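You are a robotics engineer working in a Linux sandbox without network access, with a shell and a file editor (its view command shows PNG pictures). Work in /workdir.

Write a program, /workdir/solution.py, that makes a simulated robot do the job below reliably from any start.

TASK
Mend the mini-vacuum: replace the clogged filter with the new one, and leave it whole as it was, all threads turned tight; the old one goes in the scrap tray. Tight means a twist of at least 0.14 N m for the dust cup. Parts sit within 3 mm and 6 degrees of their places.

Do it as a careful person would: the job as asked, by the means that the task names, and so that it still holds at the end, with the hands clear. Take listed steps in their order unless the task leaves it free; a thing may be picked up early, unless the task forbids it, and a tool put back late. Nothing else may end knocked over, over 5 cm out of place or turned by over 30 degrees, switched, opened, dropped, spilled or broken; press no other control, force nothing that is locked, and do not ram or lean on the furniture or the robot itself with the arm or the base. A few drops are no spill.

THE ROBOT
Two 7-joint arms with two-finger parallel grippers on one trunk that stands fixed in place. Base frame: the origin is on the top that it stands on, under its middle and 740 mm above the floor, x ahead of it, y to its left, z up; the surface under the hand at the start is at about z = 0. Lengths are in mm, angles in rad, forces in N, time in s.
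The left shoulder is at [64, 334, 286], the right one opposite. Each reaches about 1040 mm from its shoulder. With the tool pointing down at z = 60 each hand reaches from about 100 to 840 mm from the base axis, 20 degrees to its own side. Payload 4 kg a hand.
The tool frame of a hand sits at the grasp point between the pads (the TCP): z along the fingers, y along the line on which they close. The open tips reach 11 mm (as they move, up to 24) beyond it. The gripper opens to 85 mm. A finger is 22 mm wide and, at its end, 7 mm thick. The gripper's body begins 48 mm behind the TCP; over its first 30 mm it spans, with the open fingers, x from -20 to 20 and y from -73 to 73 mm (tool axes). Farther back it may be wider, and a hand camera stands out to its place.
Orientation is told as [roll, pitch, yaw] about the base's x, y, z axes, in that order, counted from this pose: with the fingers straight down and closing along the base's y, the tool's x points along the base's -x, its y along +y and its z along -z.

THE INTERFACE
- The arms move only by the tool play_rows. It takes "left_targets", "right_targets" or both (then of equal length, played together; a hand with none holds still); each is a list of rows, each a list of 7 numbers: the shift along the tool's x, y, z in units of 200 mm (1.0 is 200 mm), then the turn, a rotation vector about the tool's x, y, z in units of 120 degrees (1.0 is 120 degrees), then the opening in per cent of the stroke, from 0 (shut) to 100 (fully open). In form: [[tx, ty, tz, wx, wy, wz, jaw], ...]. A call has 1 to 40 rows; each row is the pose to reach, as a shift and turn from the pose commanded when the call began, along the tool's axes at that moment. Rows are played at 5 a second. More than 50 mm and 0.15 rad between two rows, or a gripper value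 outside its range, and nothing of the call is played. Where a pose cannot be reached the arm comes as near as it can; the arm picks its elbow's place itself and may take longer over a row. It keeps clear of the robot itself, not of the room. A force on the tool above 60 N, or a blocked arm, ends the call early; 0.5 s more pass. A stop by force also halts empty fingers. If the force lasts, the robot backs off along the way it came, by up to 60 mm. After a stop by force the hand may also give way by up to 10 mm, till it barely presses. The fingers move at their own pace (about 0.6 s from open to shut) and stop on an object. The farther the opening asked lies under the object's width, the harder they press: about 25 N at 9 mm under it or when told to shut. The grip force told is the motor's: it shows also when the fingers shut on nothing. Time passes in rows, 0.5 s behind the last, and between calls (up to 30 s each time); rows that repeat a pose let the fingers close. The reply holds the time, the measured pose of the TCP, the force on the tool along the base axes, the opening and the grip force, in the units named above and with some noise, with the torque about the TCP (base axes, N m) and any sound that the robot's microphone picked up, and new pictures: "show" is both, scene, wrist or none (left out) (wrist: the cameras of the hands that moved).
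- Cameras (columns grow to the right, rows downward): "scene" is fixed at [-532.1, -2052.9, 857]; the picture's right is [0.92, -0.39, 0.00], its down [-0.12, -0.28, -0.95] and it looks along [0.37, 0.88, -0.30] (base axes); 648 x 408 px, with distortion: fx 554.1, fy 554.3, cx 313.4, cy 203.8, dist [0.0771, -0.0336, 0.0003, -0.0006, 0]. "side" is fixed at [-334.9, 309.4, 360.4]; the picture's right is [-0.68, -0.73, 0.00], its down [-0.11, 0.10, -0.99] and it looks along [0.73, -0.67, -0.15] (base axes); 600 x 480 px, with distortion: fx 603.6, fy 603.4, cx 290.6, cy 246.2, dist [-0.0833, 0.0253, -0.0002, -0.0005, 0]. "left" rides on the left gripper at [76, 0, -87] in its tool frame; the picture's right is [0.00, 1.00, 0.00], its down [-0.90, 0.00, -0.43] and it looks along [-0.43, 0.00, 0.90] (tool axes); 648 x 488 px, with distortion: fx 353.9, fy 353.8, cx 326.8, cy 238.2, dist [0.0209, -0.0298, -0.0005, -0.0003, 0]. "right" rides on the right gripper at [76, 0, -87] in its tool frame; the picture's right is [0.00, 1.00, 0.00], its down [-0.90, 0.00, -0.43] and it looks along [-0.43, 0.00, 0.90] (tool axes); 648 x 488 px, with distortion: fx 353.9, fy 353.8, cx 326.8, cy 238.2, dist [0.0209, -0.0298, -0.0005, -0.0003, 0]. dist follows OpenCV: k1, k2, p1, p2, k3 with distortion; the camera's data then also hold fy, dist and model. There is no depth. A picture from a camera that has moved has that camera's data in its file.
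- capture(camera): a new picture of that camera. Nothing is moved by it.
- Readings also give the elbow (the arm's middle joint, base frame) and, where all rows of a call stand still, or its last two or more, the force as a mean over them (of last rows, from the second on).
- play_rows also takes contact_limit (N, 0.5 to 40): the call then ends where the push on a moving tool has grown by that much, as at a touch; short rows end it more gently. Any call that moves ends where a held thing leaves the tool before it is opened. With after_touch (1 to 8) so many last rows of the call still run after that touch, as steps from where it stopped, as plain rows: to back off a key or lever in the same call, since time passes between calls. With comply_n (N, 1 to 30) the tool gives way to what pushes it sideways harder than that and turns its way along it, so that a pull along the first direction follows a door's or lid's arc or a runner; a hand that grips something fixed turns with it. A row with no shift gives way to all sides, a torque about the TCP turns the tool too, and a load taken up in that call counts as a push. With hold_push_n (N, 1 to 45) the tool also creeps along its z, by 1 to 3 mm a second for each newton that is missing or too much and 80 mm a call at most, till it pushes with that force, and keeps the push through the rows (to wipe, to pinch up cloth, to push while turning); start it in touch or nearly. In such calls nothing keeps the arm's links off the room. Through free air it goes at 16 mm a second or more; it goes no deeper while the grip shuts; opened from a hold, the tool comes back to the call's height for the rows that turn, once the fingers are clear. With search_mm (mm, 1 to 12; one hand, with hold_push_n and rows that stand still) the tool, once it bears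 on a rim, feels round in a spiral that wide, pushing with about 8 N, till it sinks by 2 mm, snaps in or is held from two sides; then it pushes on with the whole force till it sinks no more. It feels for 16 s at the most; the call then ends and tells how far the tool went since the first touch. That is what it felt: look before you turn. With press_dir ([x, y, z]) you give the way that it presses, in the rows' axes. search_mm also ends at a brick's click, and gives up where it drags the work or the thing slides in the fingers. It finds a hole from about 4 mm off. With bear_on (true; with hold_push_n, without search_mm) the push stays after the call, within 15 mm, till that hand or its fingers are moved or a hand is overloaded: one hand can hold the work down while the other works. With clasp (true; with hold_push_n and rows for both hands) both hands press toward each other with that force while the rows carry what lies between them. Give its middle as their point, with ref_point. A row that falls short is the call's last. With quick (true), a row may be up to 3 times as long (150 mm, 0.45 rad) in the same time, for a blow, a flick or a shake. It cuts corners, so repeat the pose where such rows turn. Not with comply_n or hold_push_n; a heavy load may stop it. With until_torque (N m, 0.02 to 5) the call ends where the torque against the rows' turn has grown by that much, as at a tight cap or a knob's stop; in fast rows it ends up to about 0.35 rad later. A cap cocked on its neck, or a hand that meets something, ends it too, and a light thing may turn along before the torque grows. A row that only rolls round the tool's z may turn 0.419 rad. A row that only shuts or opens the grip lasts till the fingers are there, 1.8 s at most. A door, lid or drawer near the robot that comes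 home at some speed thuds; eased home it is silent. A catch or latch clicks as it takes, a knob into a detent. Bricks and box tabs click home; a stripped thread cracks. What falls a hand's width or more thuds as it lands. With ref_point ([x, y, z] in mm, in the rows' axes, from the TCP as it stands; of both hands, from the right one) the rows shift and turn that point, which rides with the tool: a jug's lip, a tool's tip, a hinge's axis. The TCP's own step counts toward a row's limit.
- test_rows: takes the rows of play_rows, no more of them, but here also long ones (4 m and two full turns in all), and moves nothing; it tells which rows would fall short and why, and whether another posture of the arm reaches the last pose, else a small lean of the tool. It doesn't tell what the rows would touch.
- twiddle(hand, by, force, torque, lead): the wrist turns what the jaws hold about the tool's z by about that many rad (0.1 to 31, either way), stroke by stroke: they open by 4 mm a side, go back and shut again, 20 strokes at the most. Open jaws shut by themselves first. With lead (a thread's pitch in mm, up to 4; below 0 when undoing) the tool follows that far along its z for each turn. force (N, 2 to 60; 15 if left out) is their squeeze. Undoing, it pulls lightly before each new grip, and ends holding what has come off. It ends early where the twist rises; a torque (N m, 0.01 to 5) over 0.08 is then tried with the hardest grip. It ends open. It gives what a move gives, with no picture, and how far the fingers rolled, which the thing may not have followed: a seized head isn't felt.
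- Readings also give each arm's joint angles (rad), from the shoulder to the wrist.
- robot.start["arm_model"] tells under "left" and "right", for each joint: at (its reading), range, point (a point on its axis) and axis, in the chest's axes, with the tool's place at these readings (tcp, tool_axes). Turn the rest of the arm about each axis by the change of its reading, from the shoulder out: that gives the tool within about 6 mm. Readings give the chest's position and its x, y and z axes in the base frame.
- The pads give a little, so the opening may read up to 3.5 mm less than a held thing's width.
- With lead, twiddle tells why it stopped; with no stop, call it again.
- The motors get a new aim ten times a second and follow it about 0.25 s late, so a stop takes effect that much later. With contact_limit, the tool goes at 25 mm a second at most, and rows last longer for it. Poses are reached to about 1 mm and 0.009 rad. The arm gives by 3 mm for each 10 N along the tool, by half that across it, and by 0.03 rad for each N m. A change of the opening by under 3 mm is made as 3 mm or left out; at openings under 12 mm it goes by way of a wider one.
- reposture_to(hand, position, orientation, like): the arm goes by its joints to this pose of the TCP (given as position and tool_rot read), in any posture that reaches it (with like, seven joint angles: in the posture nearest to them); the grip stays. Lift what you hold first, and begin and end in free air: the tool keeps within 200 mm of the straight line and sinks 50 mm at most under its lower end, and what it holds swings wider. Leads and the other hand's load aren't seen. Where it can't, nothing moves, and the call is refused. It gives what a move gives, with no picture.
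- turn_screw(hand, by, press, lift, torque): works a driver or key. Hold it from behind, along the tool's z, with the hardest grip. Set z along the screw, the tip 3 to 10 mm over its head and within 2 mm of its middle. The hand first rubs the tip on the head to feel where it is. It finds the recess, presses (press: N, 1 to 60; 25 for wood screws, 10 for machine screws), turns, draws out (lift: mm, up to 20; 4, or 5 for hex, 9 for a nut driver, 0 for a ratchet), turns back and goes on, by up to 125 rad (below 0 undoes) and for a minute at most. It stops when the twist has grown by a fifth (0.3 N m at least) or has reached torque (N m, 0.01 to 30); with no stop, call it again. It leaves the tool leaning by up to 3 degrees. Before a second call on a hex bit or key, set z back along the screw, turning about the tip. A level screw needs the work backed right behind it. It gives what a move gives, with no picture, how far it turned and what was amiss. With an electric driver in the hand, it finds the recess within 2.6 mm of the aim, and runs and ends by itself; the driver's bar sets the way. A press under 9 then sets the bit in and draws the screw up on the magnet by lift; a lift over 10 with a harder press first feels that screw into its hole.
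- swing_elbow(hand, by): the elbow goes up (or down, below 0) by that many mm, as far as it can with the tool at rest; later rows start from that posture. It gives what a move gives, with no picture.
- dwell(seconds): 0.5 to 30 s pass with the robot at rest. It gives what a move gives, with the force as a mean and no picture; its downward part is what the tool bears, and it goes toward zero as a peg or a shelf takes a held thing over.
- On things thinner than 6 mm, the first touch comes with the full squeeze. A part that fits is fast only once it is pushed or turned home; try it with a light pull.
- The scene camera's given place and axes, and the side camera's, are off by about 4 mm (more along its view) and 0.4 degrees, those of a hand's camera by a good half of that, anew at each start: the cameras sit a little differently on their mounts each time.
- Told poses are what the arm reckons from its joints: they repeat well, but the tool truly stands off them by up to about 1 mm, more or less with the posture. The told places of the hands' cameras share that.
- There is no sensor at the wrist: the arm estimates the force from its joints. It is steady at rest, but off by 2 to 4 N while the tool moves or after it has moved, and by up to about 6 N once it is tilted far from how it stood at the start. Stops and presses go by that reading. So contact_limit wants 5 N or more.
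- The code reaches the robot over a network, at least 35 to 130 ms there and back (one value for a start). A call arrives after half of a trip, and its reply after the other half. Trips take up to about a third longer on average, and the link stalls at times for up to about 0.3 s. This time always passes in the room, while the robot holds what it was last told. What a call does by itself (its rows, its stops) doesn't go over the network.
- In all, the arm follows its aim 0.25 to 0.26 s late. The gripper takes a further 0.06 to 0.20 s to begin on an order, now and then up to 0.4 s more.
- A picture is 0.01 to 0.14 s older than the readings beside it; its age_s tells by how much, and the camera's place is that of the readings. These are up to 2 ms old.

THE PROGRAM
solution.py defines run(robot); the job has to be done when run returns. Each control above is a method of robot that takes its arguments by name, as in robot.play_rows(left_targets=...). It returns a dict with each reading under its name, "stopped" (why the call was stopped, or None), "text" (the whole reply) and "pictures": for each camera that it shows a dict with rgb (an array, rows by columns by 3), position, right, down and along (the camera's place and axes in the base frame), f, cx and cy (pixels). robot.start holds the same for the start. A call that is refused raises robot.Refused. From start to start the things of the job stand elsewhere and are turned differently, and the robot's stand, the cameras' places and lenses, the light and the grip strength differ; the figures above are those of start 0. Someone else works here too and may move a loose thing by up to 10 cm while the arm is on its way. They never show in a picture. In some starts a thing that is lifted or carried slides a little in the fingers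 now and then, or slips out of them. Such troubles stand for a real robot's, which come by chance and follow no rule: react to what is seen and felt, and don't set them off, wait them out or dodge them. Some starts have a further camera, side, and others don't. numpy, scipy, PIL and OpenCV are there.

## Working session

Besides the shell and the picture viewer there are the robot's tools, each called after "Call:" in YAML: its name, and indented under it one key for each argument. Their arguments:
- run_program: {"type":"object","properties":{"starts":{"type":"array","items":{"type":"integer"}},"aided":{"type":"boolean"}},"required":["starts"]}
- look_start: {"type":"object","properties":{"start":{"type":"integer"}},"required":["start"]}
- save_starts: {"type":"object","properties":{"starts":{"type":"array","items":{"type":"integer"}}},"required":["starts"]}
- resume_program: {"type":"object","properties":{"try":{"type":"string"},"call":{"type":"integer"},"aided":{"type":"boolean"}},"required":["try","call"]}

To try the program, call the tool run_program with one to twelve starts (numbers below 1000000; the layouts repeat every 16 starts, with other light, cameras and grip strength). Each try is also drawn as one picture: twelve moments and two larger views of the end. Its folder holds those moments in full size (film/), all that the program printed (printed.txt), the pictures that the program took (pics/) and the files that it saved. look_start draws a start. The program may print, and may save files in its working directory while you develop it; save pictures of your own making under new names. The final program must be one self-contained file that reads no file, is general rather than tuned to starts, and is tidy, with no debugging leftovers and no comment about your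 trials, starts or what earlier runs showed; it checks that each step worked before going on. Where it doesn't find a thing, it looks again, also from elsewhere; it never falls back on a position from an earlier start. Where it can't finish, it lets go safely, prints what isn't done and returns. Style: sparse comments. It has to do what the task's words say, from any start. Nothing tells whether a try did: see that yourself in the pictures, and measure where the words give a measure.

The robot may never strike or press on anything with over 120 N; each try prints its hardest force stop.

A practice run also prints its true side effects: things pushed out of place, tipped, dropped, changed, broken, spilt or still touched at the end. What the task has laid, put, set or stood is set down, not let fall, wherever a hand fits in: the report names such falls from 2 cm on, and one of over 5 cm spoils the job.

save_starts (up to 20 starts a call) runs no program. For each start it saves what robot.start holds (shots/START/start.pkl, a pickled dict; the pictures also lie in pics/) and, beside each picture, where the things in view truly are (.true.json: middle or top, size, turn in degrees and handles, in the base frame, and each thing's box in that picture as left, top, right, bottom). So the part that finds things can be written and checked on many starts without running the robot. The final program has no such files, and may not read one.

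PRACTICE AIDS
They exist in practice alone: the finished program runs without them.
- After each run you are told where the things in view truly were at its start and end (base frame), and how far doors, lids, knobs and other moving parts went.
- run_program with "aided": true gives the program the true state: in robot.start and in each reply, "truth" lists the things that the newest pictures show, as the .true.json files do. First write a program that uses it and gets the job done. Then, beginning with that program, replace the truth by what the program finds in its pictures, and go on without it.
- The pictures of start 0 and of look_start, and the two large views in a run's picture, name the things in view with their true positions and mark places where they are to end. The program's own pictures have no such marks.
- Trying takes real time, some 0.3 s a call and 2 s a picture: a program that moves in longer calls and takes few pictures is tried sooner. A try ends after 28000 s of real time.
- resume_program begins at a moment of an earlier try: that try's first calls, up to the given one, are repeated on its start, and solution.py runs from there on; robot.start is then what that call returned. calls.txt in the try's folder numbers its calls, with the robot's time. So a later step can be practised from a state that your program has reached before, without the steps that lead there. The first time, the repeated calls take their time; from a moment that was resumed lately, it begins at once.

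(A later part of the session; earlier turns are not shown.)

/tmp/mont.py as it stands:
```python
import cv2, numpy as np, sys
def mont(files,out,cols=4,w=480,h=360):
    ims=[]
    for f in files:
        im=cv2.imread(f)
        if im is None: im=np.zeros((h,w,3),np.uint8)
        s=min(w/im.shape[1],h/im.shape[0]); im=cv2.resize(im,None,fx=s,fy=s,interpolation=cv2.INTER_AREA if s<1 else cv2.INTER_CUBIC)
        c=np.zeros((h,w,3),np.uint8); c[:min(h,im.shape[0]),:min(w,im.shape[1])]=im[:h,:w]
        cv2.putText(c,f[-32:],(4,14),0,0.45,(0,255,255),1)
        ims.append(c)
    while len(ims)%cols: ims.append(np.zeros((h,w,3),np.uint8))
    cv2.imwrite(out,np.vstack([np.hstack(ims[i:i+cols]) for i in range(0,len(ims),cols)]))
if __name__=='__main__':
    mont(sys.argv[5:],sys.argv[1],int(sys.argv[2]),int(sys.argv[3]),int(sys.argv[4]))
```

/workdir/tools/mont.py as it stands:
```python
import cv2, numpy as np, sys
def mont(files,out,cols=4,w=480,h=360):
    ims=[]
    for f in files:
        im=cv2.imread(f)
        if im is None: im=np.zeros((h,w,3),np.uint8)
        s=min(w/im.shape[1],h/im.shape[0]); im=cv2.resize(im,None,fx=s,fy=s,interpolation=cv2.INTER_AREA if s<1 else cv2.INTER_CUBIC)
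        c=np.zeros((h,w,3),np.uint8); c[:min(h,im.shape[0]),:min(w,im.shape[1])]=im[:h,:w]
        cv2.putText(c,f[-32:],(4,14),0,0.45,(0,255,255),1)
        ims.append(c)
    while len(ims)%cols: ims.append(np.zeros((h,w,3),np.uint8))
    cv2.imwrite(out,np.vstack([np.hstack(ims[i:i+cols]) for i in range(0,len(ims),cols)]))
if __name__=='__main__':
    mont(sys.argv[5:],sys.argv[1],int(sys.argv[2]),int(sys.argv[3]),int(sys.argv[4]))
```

View /workdir/view/scenes.png

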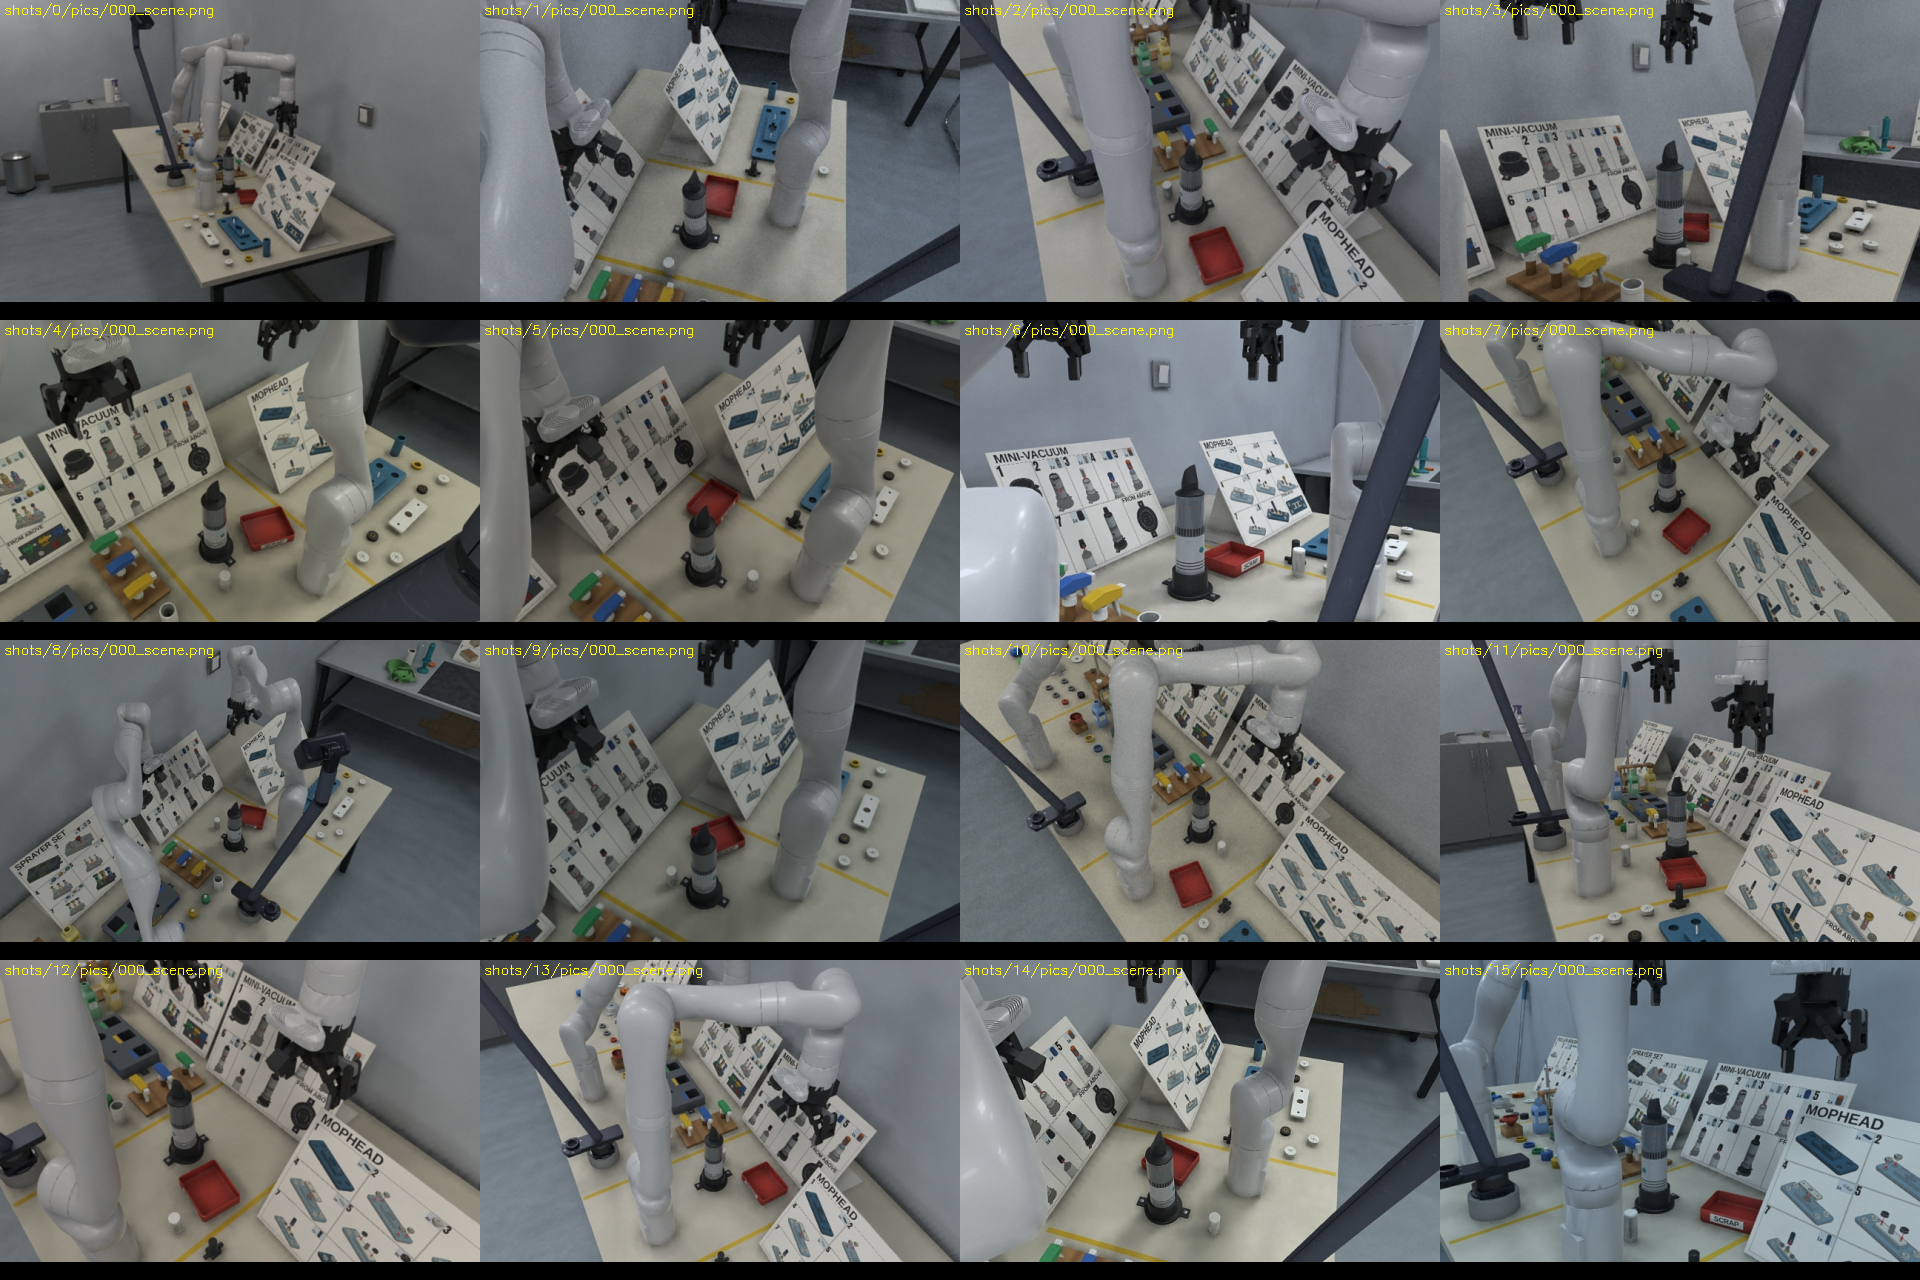

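```bash
cd /workdir && python3 - <<'E'
import cv2, numpy as np
a=cv2.imread('shots/6/pics/000_scene.png')[150:400,20:500]
b=cv2.imread('shots/3/pics/000_scene.png')[130:380,30:510]
cv2.imwrite('view/z.png',cv2.resize(np.vstack([a,b]),None,fx=3,fy=3,interpolation=cv2.INTER_CUBIC))
E
```

```text
(no output)
```

View /workdir/view/z.png

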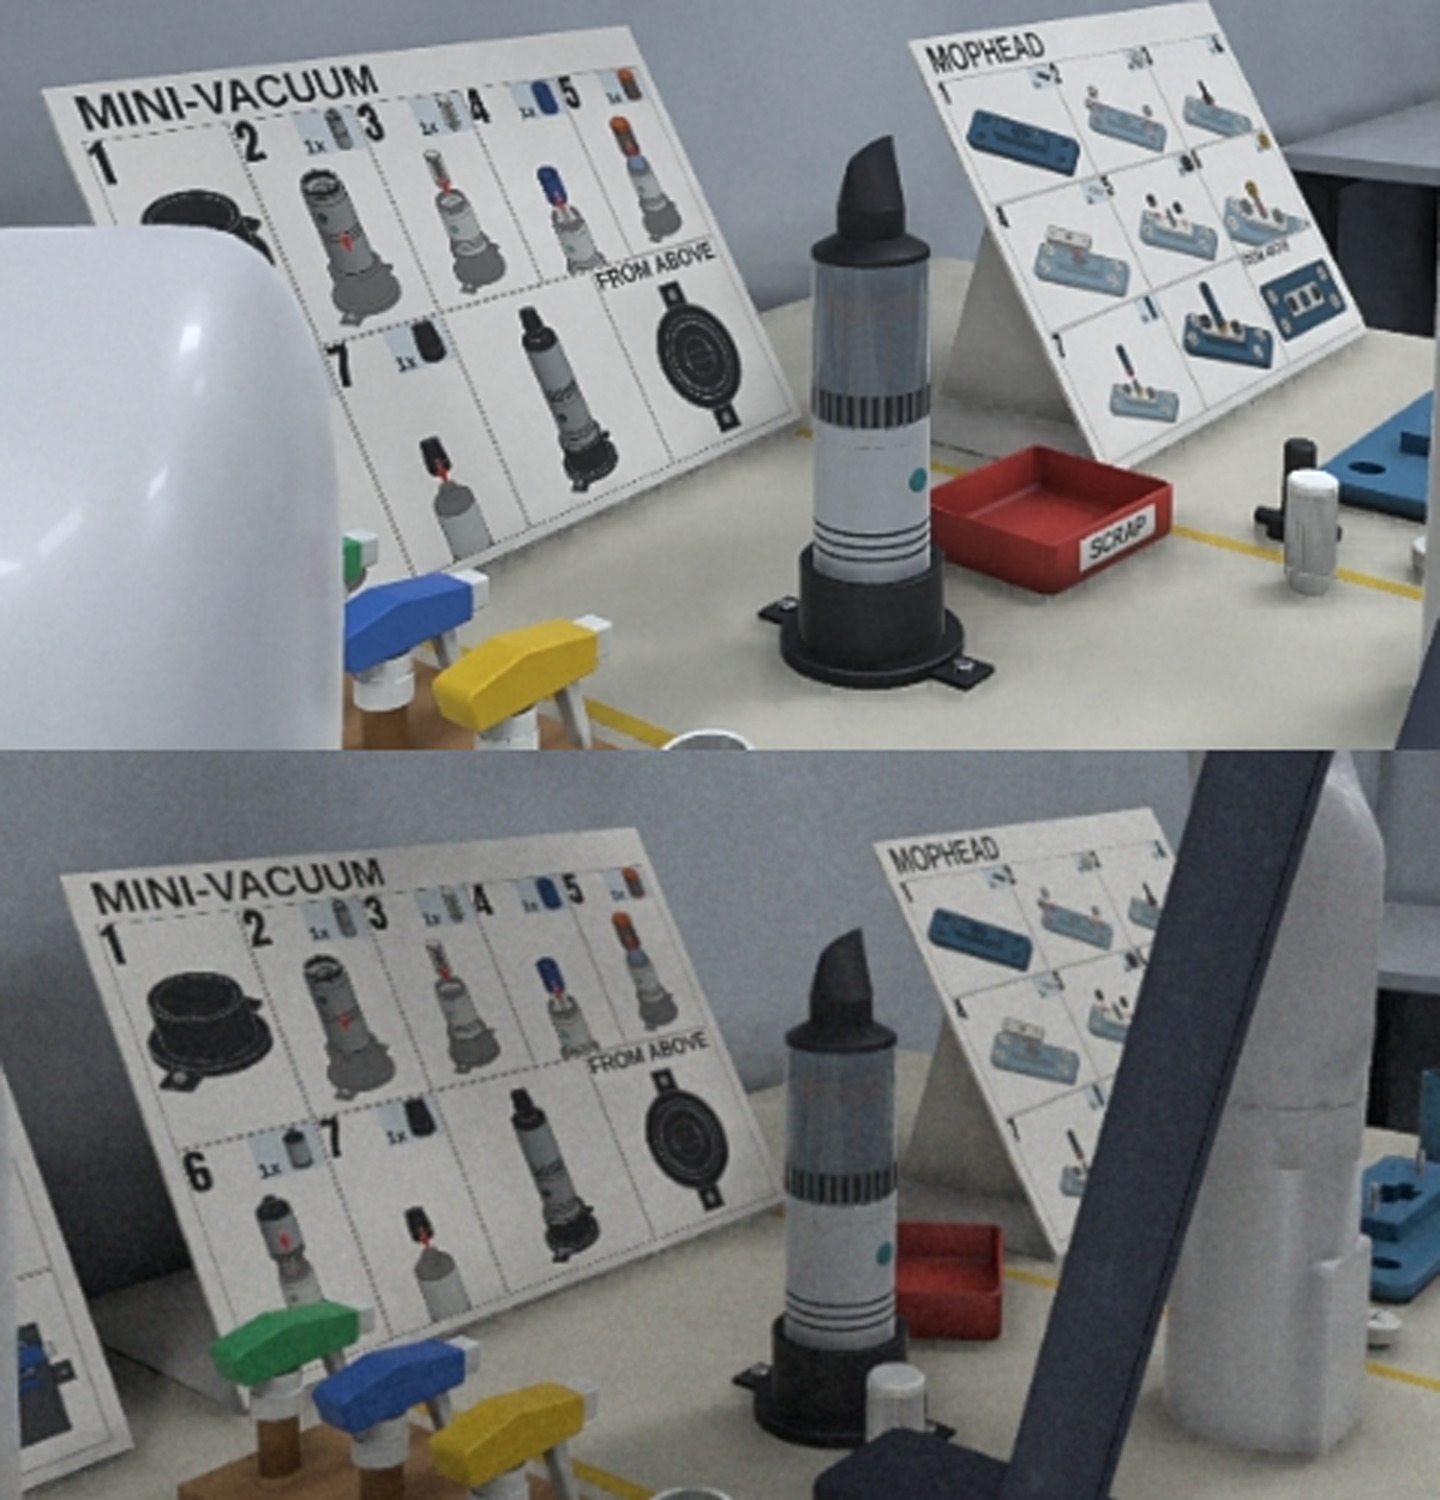

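```bash
cd /workdir && cat > lib0.py <<'E'
import numpy as np, cv2, pickle
from scipy.spatial.transform import Rotation as Rot
R0=np.diag([-1.,1.,-1.])
def rpy2R(r): return Rot.from_euler('xyz',r).as_matrix()@R0
def R2rpy(R): return Rot.from_matrix(R@R0).as_euler('xyz')
def rv(v): return Rot.from_rotvec(v).as_matrix()
def lg(R): return Rot.from_matrix(R).as_rotvec()
def ori(yaw=0,tilt=0):
    return rv([0,0,np.radians(yaw)])@rv([0,-np.radians(tilt),0])@R0
class B:
    def __init__(s,robot):
        s.r=robot; s.last=robot.start; s.n=0; s.cmd={}; s.jaw={}; s.log=[]
        for h in('left','right'): s.sync(h); s.jaw[h]=min(100,s.last[h+'_opening']/.85)
    def pose(s,h): return np.array(s.last[h+'_position'],float), rpy2R(s.last[h+'_tool_rot'])
    def sync(s,h): s.cmd[h]=s.pose(h)
    def note(s,tag,h,full=False):
        l=s.last
        print(f"[{tag}] t={l['t']} p={l[h+'_position']} r={l[h+'_tool_rot']} F={l[h+'_ft_force']} T={l[h+'_ft_torque']} o={l[h+'_opening']} ff={l[h+'_finger_force']} q={l[h+'_joint angles']} stop={l['stopped']}")
        extra=[x for x in l['text'].split('\n') if not x.startswith(('left_','right_','chest','t:'))]
        if extra: print('      ',extra)
    def rows(s,h,poses,jaws,tag='',**kw):
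        p0,Q=s.cmd[h]
        rows=[list(Q.T@(p-p0)/200)+list(lg(Q.T@R)/np.radians(120))+[float(j)] for (p,R),j in zip(poses,jaws)]
        s.last=s.r.play_rows(**{h+'_targets':[[float(x) for x in r] for r in rows]},**kw)
        s.jaw[h]=jaws[-1]
        if s.last['stopped'] or kw.get('hold_push_n') or kw.get('comply_n'): s.sync(h)
        else: s.cmd[h]=poses[-1]
        s.note(tag,h)
        return s.last
    def move(s,h,p=None,R=None,jaw=None,step=40,astep=.14,hold=0,tag='move',**kw):
        p0,Q=s.cmd[h]
        p=p0 if p is None else np.array(p,float); R=Q if R is None else R
        w=lg(Q.T@R); n=int(max(1,np.ceil(np.linalg.norm(p-p0)/step),np.ceil(np.linalg.norm(w)/astep)))
        P=[(p0+(p-p0)*k/n,Q@rv(w*k/n)) for k in range(1,n+1)]+[(p,R)]*hold
        j=s.jaw[h] if jaw is None else jaw/.85
        for i in range(0,len(P),40):
            r=s.rows(h,P[i:i+40],[min(100,j)]*len(P[i:i+40]),tag=tag,**kw)
            if r['stopped']: break
        return r
    def rel(s,h,d,**kw): return s.move(h,s.cmd[h][0]+np.array(d,float),**kw)
    def call(s,name,h,**kw):
        s.last=getattr(s.r,name)(hand=h,**kw); s.sync(h); s.note(name,h); return s.last
    def cap(s,c,name):
        r=s.r.capture(camera=c); p=r['pictures'][c]
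        pickle.dump({'pic':p,'truth':r.get('truth'),'reply':{k:v for k,v in r.items() if k!='pictures'}},open(name+'.pkl','wb'))
        cv2.imwrite(name+'.png',np.ascontiguousarray(p['rgb'][:,:,::-1]))
        return r
E
cat > ex.py <<'E'
def run(robot):
    b=B(robot)
    print(robot.start.keys())
    print([m for m in dir(robot) if not m.startswith('_')])
    b.move('left',[440,-130,300],ori(0,25)); r=b.cap('left','leafA')
    print(r.keys()); print(r['text'])
    b.move('left',[440,-330,300],ori(0,25)); b.cap('left','leafB')
    b.move('left',[400,-200,380],ori(0,0)); 
    b.move('left',[330,-200,330],ori(180-20,0)); b.cap('left','vacA')
    b.move('left',[230,-200,300],ori(180-20,0)); b.cap('left','vacB')
    print(robot.test_rows(left_targets=[[0,0,1,0,0,0,100],[0,3,1,0,0,0,100]]))
E
cat lib0.py ex.py > solution.py
```

```text
(no output)
```

Call:
run_program:
  starts: [0]
  aided: true

```text
start 0: the program ran to its end; ended at 13 s after 10 calls; force stops 0; side effects: none; picture: runs/002_start0/film.png
truly, at the start (base frame, mm): vacuum motor unit middle [230.0, -200.0, 69.0], turned -90.0 degrees; new filter middle [144.0, -363.0, 30.0], turned -21.0 degrees; dust cup middle [230.0, -200.0, 168.0], turned -90.0 degrees; crevice nozzle middle [230.0, -200.0, 227.0], turned -90.0 degrees; scrap top [274.0, -344.0, 4.0], turned -104.0 degrees; light switch rocker middle [685.0, -650.0, 453.0], turned to 7.0 degrees (shut -7.0, open 7.0); mophead leaflet middle [339.0, -660.0, 133.0], turned -90.0 degrees; green spray head middle [385.0, 9.0, 56.0], turned -90.0 degrees; blue spray head middle [310.0, 9.0, 56.0], turned -90.0 degrees; scrap tray middle [274.0, -344.0, 15.0], turned -104.0 degrees; yellow spray head middle [235.0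, 9.0, 56.0], turned -90.0 degrees; vacuum leaflet middle [563.0, -239.0, 133.0], turned -90.0 degrees; peg board middle [310.0, 5.0, 26.0], turned -90.0 degrees; swivel post middle [120.0, -450.0, 28.0], turned 0.0 degrees
truly, at the end (base frame, mm): vacuum motor unit middle [230.0, -200.0, 69.0], turned -90.0 degrees; new filter middle [144.0, -363.0, 30.0], turned -21.0 degrees; dust cup middle [230.0, -200.0, 168.0], turned -90.0 degrees; crevice nozzle middle [230.0, -200.0, 227.0], turned -90.0 degrees; scrap top [274.0, -344.0, 4.0], turned -104.0 degrees; yellow spray head middle [235.0, 9.0, 56.0], turned -90.0 degrees; blue spray head middle [310.0, 9.0, 56.0], turned -90.0 degrees; dosing cup middle [155.0, -5.0, 28.0], turned -90.0 degrees; green spray head middle [385.0, 9.0, 56.0], turned -90.0 degrees; scrap tray middle [274.0, -344.0, 15.0], turned -104.0 degrees; light switch rocker middle [685.0, -650.0, 453.0], turned to 7.0 degrees (shut -7.0, open 7.0); mophead leaflet middle [339.0, -660.0, 133.0], turned -90.0 degrees; peg board middle [310.0, 5.0, 26.0], turned -90.0 degrees; green screw collar middle [155.0, 70.0, 18.0], turned -90.0 degrees; vacuum leaflet middle [563.0, -239.0, 133.0], turned -90.0 degrees; swivel post middle [120.0, -450.0, 28.0], turned 0.0 degrees
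truly, parts that move: light switch rocker turns from -7 (shut) to 7 (open) degrees: 7 at the start, 7 to 7 on the way, 7 at the end
aches the last pose from here)', 'left hand would fall short': 'row 2 (row 2: the arm would meet the other arm; short by 450.0 mm and 0.0 rad; no clear posture reaches the last pose from here)', 'truth': [{'name': 'vacuum motor unit', 'centre': [230.0, -200.0, 69.0], 'size': [56.0, 56.0, 121.0], 'yaw': -90.0, 'tilt': 0, 'foot_top_z': [8.0, 129.0]}, {'name': 'new filter', 'centre': [144.0, -363.0, 30.0], 'size': [26.0, 26.0, 60.0], 'yaw': -21.0, 'tilt': 0, 'foot_top_z': [0.0, 60.0]}, {'name': 'dust cup', 'centre': [230.0, -200.0, 168.0], 'size': [56.0, 56.0, 100.0], 'yaw': -90.0, 'tilt': 0, 'foot_top_z': [118.0, 218.0]}, {'name': 'crevice nozzle', 'centre': [230.0, -200.0, 227.0], 'size': [32.0, 32.0, 45.0], 'yaw': -90.0, 'tilt': 0, 'foot_top_z': [204.0, 249.0]}, {'name': 'scrap', 'top': [274.0, -344.0, 4.0], 'size': [114.0, 94.0], 'yaw': -104.0}, {'name': 'yellow spray head', 'centre': [235.0, 9.0, 56.0], 'size': [75.0, 23.0, 56.0], 'yaw': -90.0, 'tilt': 3, 'foot_top_z': [26.0, 86.0]}, {'name': 'blue spray head', 'centre': [310.0, 9.0, 56.0], 'size': [75.0, 23.0, 56.0], 'yaw': -90.0, 'tilt': 3, 'foot_top_z': [26.0, 86.0]}, {'name': 'dosing cup', 'centre': [155.0, -5.0, 28.0], 'size': [35.0, 35.0, 56.0], 'yaw': -90.0, 'tilt': 0, 'foot_top_z': [0.0, 56.0]}, {'name': 'green spray head', 'centre': [385.0, 9.0, 56.0], 'size': [75.0, 23.0, 56.0], 'yaw': -90.0, 'tilt': 3, 'foot_top_z': [26.0, 86.0]}, {'name': 'scrap tray', 'centre': [274.0, -344.0, 15.0], 'size': [120.0, 100.0, 30.0], 'yaw': -104.0, 'tilt': 0, 'foot_top_z': [0.0, 30.0]}, {'name': 'light switch rocker', 'centre': [685.0, -650.0, 453.0], 'handles': [[685.0, -650.0, 433.0]], 'moves':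 'turns', 'axis': [0.0, -1.0, 0.0], 'pivot': [686.0, -650.0, 453.0], 'now': 7.0, 'shut_open': [-7.0, 7.0]}, {'name': 'mophead leaflet', 'centre': [339.0, -660.0, 133.0], 'size': [420.0, 193.0, 265.0], 'yaw': -90.0, 'tilt': 0, 'foot_top_z': [0.0, 265.0]}, {'name': 'peg board', 'centre': [310.0, 5.0, 26.0], 'size': [100.0, 200.0, 51.0], 'yaw': -90.0, 'tilt': 0, 'foot_top_z': [0.0, 51.0]}, {'name': 'green screw collar', 'centre': [155.0, 70.0, 18.0], 'size': [33.0, 33.0, 35.0], 'yaw': -90.0, 'tilt': 0, 'foot_top_z': [0.0, 35.0]}, {'name': 'vacuum leaflet', 'centre': [563.0, -239.0, 133.0], 'size': [420.0, 193.0, 265.0], 'yaw': -90.0, 'tilt': 0, 'foot_top_z': [0.0, 265.0]}, {'name': 'swivel post', 'centre': [120.0, -450.0, 28.0], 'size': [49.0, 26.0, 56.0], 'yaw': 0.0, 'tilt': 0, 'foot_top_z': [0.0, 56.0]}], 'pictures': {}}
```

```bash
cd /workdir && ls -R runs/002_start0 | head -50; cat runs/002_start0/calls.txt; cut -c1-700 runs/002_start0/printed.txt; ls
```

```text
runs/002_start0:
calls.txt
film
film.png
leafA.pkl
leafA.png
leafB.pkl
leafB.png
pics
printed.txt
solution.py
vacA.pkl
vacA.png
vacB.pkl
vacB.png

runs/002_start0/film:
00_0s.png
01_0s.png
02_6s.png
03_6s.png
04_6s.png
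05_6s.png
06_13s.png
07_13s.png
08_13s.png
09_13s.png
10_13s.png
11_13s.png

runs/002_start0/pics:
000_left.json
000_left.png
000_right.json
000_right.png
000_scene.json
000_scene.png
000_side.json
000_side.png
002_left.json
002_left.png
004_left.json
004_left.png
008_left.json
008_left.png
011_left.json
011_left.png
1 1.6 s play_rows
2 1.7 s capture
3 4.7 s play_rows
4 4.8 s capture
5 6.5 s play_rows
6 11.1 s play_rows
7 11.2 s capture
8 12.6 s play_rows
9 12.7 s capture
10 12.9 s test_rows
dict_keys(['stopped', 'text', 't', 'left_position', 'left_tool_rot', 'left_ft_force', 'left_ft_torque', 'left_opening', 'left_finger_force', 'left_joint angles', 'left_elbow', 'right_position', 'right_tool_rot', 'right_ft_force', 'right_ft_torque', 'right_opening', 'right_finger_force', 'right_joint angles', 'right_elbow', 'chest position', 'chest axes', 'truth', 'pictures', 'arm_model'])
['Refused', 'start']
[move] t=1.6 p=[440.3, -129.7, 300.5] r=[0.004, -0.435, 0.004] F=[-0.8, 0.4, -1.1] T=[-0.08, -0.22, -0.06] o=85.2 ff=0.0 q=[1.119, 0.541, 0.086, 1.237, 0.363, 1.169, 1.976] stop=None
       ["left joints allow a turn about the tool's z of: [1.222, -5.934]"]
dict_keys(['stopped', 'text', 'taken', 'truth', 'pictures'])
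taken
[move] t=4.7 p=[439.6, -298.1, 299.2] r=[-0.007, -0.436, 0.002] F=[-1.4, -3.0, -0.7] T=[0.28, -0.23, 0.15] o=85.2 ff=0.0 q=[1.194, 1.136, 0.141, 0.049, 0.271, 1.761, 2.073] stop=None
       ['left hand out of reach, approached as far as the arm can: row 5 (row 5: joint 4 at its end (1 is at the shoulder); short by 32.0 mm and 0.0 rad)', "left joints allow a turn about the tool's z of: [0.873, -5.061]"]
[move] t=6.5 p=[399.6, -168.0, 378.8] r=[-0.011, -0.009, -0.003] F=[-0.2, -0.7, 0.6] T=[0.05, -0.01, 0.03] o=85.2 ff=0.0 q=[0.958, 0.81, -0.059, 0.396, 0.047, 1.92, 2.162] stop=None
       ["left joints allow a turn about the tool's z of: [0.873, -5.411]"]
[move] t=11.1 p=[330.0, -168.0, 328.2] r=[0.005, 0.002, 2.794] F=[0.6, -1.3, 0.8] T=[0.24, 0.23, 0.01] o=85.2 ff=0.1 q=[1.248, 0.649, 0.412, 0.899, -0.248, 1.628, -0.581] stop=None
       ["left joints allow a turn about the tool's z of: [4.014, -2.793]"]
[move] t=12.6 p=[229.2, -167.6, 298.1] r=[0.004, 0.003, 2.793] F=[0.7, -2.0, 0.2] T=[0.31, 0.13, -0.1] o=85.2 ff=0.1 q=[1.475, 0.543, 0.424, 1.187, -0.215, 1.45, -0.731] stop=None
       ["left joints allow a turn about the tool's z of: [4.538, -2.793]"]
{'stopped': None, 'text': 'left hand would fall short: row 2 (row 2: the arm would meet the other arm; short by 450.0 mm and 0.0 rad; no clear posture reaches the last pose from here)', 'left hand would fall short': 'row 2 (row 2: the arm would meet the other arm; short by 450.0 mm and 0.0 rad; no clear posture reaches the last pose from here)', 'truth': [{'name': 'vacuum motor unit', 'centre': [230.0, -200.0, 69.0], 'size': [56.0, 56.0, 121.0], 'yaw': -90.0, 'tilt': 0, 'foot_top_z': [8.0, 129.0]}, {'name': 'new filter', 'centre': [144.0, -363.0, 30.0], 'size': [26.0, 26.0, 60.0], 'yaw': -21.0, 'tilt': 0, 'foot_top_z':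 [0.0, 60.0]}, {'name': 'dust cup', 'centre': [230.0, -200.0, 168.0], 'siz
ex.py
lib0.py
pics
runs
shots
solution.py
start0
tools
view
```

```bash
cd /workdir && python3 tools/mont.py view/z.png 2 972 732 runs/002_start0/{leafA,leafB,vacA,vacB}.png
```

```text
(no output)
```

View /workdir/view/z.png

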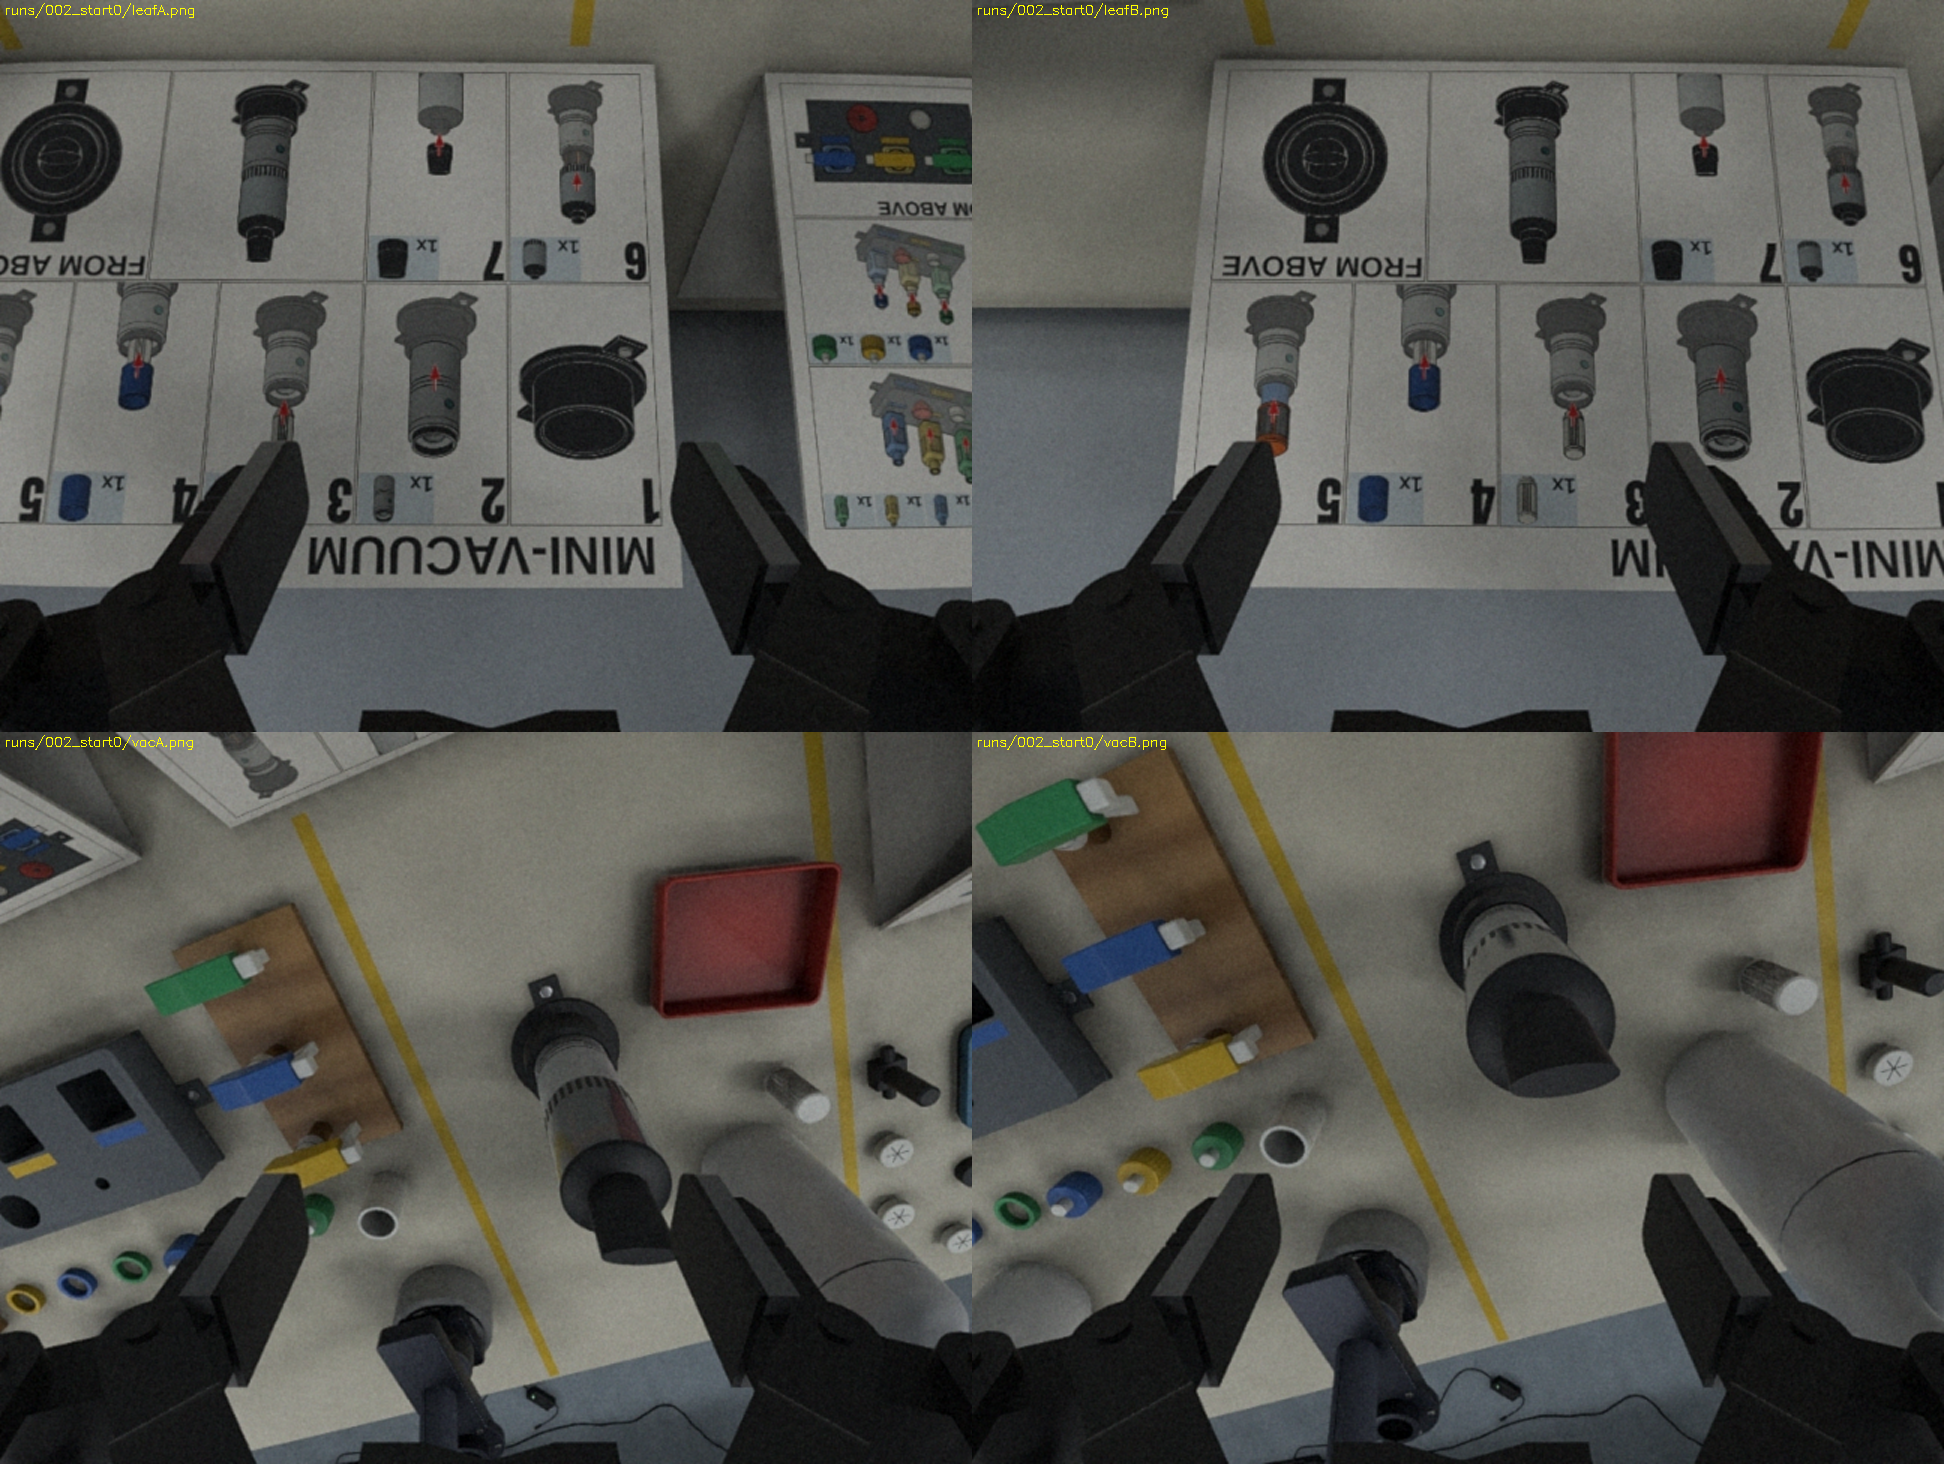

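```bash
cd /workdir && python3 - <<'E'
s=open('lib0.py').read()
s=s.replace("if s.last['stopped'] or kw.get","if s.last['stopped'] or 'out of reach' in s.last['text'] or kw.get")
s=s.replace("extra=[x for x in l['text'].split('\\n') if not x.startswith(('left_','right_','chest','t:'))]","extra=[x for x in l['text'].split('\\n') if not x.startswith(('left_','right_','chest','t:')) and 'joints allow' not in x]")
s+='''
    def tr(s,r=None):
        r=r or s.last
        for t in r.get('truth') or []:
            if any(k in t['name'] for k in('filter','dust','nozzle','motor','sleeve','shroud','foam','cycl','screen','mesh')): print('      TRUE',t['name'],t.get('centre'),t.get('size'),'yaw',t.get('yaw'),'tilt',t.get('tilt'),t.get('foot_top_z'))
def frame(z,x):
    z=np.array(z,float); z/=np.linalg.norm(z); x=np.array(x,float); x=x-z*(x@z); x/=np.linalg.norm(x)
    return np.column_stack([x,np.cross(z,x),z])
'''
open('lib0.py','w').write(s)
E
cat > ex.py <<'E'
def run(robot):
    b=B(robot)
    R=frame([-.35,-.94,-.05],[0,0,1])
    b.move('left',[330,-20,400],ori(0,0))
    b.call('reposture_to','left',position=[290,-40,300],orientation=[float(x) for x in R2rpy(R)])
    b.move('left',[275,-80,165]); r=b.cap('left','obs0'); b.tr(r)
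    b.move('left',[290,-40,165]); r=b.cap('left','obs1')
    b.move('right',[300,-300,370])
    b.move('right',[230,-200,330],ori(90,0)); b.cap('right','top0')
    b.move('right',[230,-200,215],step=20); b.cap('right','top1'); b.cap('left','obs2')
E
cat lib0.py ex.py > solution.py
```

```text
(no output)
```

Call:
run_program:
  starts: [0]
  aided: true

```text
start 0: the program ran to its end; ended at 17 s after 12 calls; force stops 0; side effects: none; picture: runs/003_start0/film.png
truly, at the start (base frame, mm): vacuum motor unit middle [230.0, -200.0, 69.0], turned -90.0 degrees; new filter middle [144.0, -363.0, 30.0], turned -21.0 degrees; dust cup middle [230.0, -200.0, 168.0], turned -90.0 degrees; crevice nozzle middle [230.0, -200.0, 227.0], turned -90.0 degrees; scrap top [274.0, -344.0, 4.0], turned -104.0 degrees; light switch rocker middle [685.0, -650.0, 453.0], turned to 7.0 degrees (shut -7.0, open 7.0); mophead leaflet middle [339.0, -660.0, 133.0], turned -90.0 degrees; green spray head middle [385.0, 9.0, 56.0], turned -90.0 degrees; blue spray head middle [310.0, 9.0, 56.0], turned -90.0 degrees; scrap tray middle [274.0, -344.0, 15.0], turned -104.0 degrees; yellow spray head middle [235.0, 9.0, 56.0], turned -90.0 degrees; vacuum leaflet middle [563.0, -239.0, 133.0], turned -90.0 degrees; peg board middle [310.0, 5.0, 26.0], turned -90.0 degrees; swivel post middle [120.0, -450.0, 28.0], turned 0.0 degrees
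truly, at the end (base frame, mm): vacuum motor unit middle [230.0, -200.0, 69.0], turned -90.0 degrees; new filter middle [144.0, -363.0, 30.0], turned -21.0 degrees; dust cup middle [230.0, -200.0, 168.0], turned -90.0 degrees; crevice nozzle middle [230.0, -200.0, 227.0], turned -90.0 degrees; scrap top [274.0, -344.0, 4.0], turned -104.0 degrees; blue spray head middle [310.0, 9.0, 56.0], turned -90.0 degrees; yellow spray head middle [235.0, 9.0, 56.0], turned -90.0 degrees; green spray head middle [385.0, 9.0, 56.0], turned -90.0 degrees; peg board middle [310.0, 5.0, 26.0], turned -90.0 degrees; dosing cup middle [155.0, -5.0, 28.0], turned -90.0 degrees; green screw collar middle [155.0, 70.0, 18.0], turned -90.0 degrees; scrap tray middle [274.0, -344.0, 15.0], turned -104.0 degrees; yellow screw collar middle [155.0, 140.0, 18.0], turned -90.0 degrees; blue screw collar middle [155.0, 210.0, 18.0], turned -90.0 degrees; swivel post middle [120.0, -450.0, 28.0], turned 0.0 degrees; vacuum leaflet middle [563.0, -239.0, 133.0], turned -90.0 degrees
truly, parts that move: light switch rocker turns from -7 (shut) to 7 (open) degrees: 7 at the start, 7 to 7 on the way, 7 at the end
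[move] t=1.5 p=[329.9, -19.8, 400.4] r=[0.0, 0.0, 0.0] F=[-0.2, 0.1, -0.4] T=[-0.08, 0.01, 0.11] o=85.2 ff=0.1 q=[0.911, 0.311, 0.0, 1.185, 0.0, 1.646, 2.231] stop=None
[reposture_to] t=6.1 p=[290.5, -39.8, 300.0] r=[-0.044, 1.523, 1.173] F=[-2.3, -1.8, 2.6] T=[0.51, 0.24, 0.57] o=85.2 ff=0.0 q=[-0.243, 0.801, -0.672, 2.18, -1.319, 1.114, 2.782] stop=None
[move] t=7.9 p=[274.7, -80.0, 165.1] r=[0.082, 1.524, 1.297] F=[-0.2, -2.7, 1.6] T=[0.44, 0.25, 0.18] o=85.2 ff=0.0 q=[-0.284, 1.395, -0.909, 2.136, -1.241, 0.606, 3.051] stop=None
      TRUE vacuum motor unit [230.0, -200.0, 69.0] [56.0, 56.0, 121.0] yaw -90.0 tilt 0 [8.0, 129.0]
      TRUE new filter [144.0, -363.0, 30.0] [26.0, 26.0, 60.0] yaw -21.0 tilt 0 [0.0, 60.0]
      TRUE dust cup [230.0, -200.0, 168.0] [56.0, 56.0, 100.0] yaw -90.0 tilt 0 [118.0, 218.0]
      TRUE crevice nozzle [230.0, -200.0, 227.0] [32.0, 32.0, 45.0] yaw -90.0 tilt 0 [204.0, 249.0]
[move] t=9.0 p=[289.0, -39.6, 165.0] r=[0.091, 1.52, 1.309] F=[-2.3, -3.0, 0.2] T=[0.27, 0.34, 0.39] o=85.2 ff=0.1 q=[-0.41, 1.393, -0.913, 2.133, -1.025, 0.623, 2.875] stop=None
[move] t=11.9 p=[299.9, -299.8, 369.8] r=[-0.003, 0.0, -0.002] F=[-0.5, -0.9, -0.1] T=[0.01, -0.08, -0.23] o=85.2 ff=0.0 q=[-0.674, -0.204, -0.607, 1.794, -0.112, 1.515, -3.061] stop=None
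[move] t=14.9 p=[230.1, -200.0, 330.3] r=[-0.003, 0.003, 1.567] F=[0.3, 1.1, 1.7] T=[-0.25, 0.09, -0.02] o=85.2 ff=0.1 q=[-0.201, -0.284, -0.595, 1.963, -0.155, 1.415, -1.925] stop=None
[move] t=17.1 p=[230.4, -200.2, 215.0] r=[0.0, 0.002, 1.572] F=[-1.2, -1.5, 1.3] T=[0.18, -0.22, -0.11] o=85.2 ff=0.2 q=[-0.211, -0.122, -0.754, 2.264, -0.099, 0.97, -2.053] stop=None
```

```bash
cd /workdir && python3 tools/mont.py view/z.png 2 972 732 runs/003_start0/{obs0,obs2,top0,top1}.png
```

```text
(no output)
```

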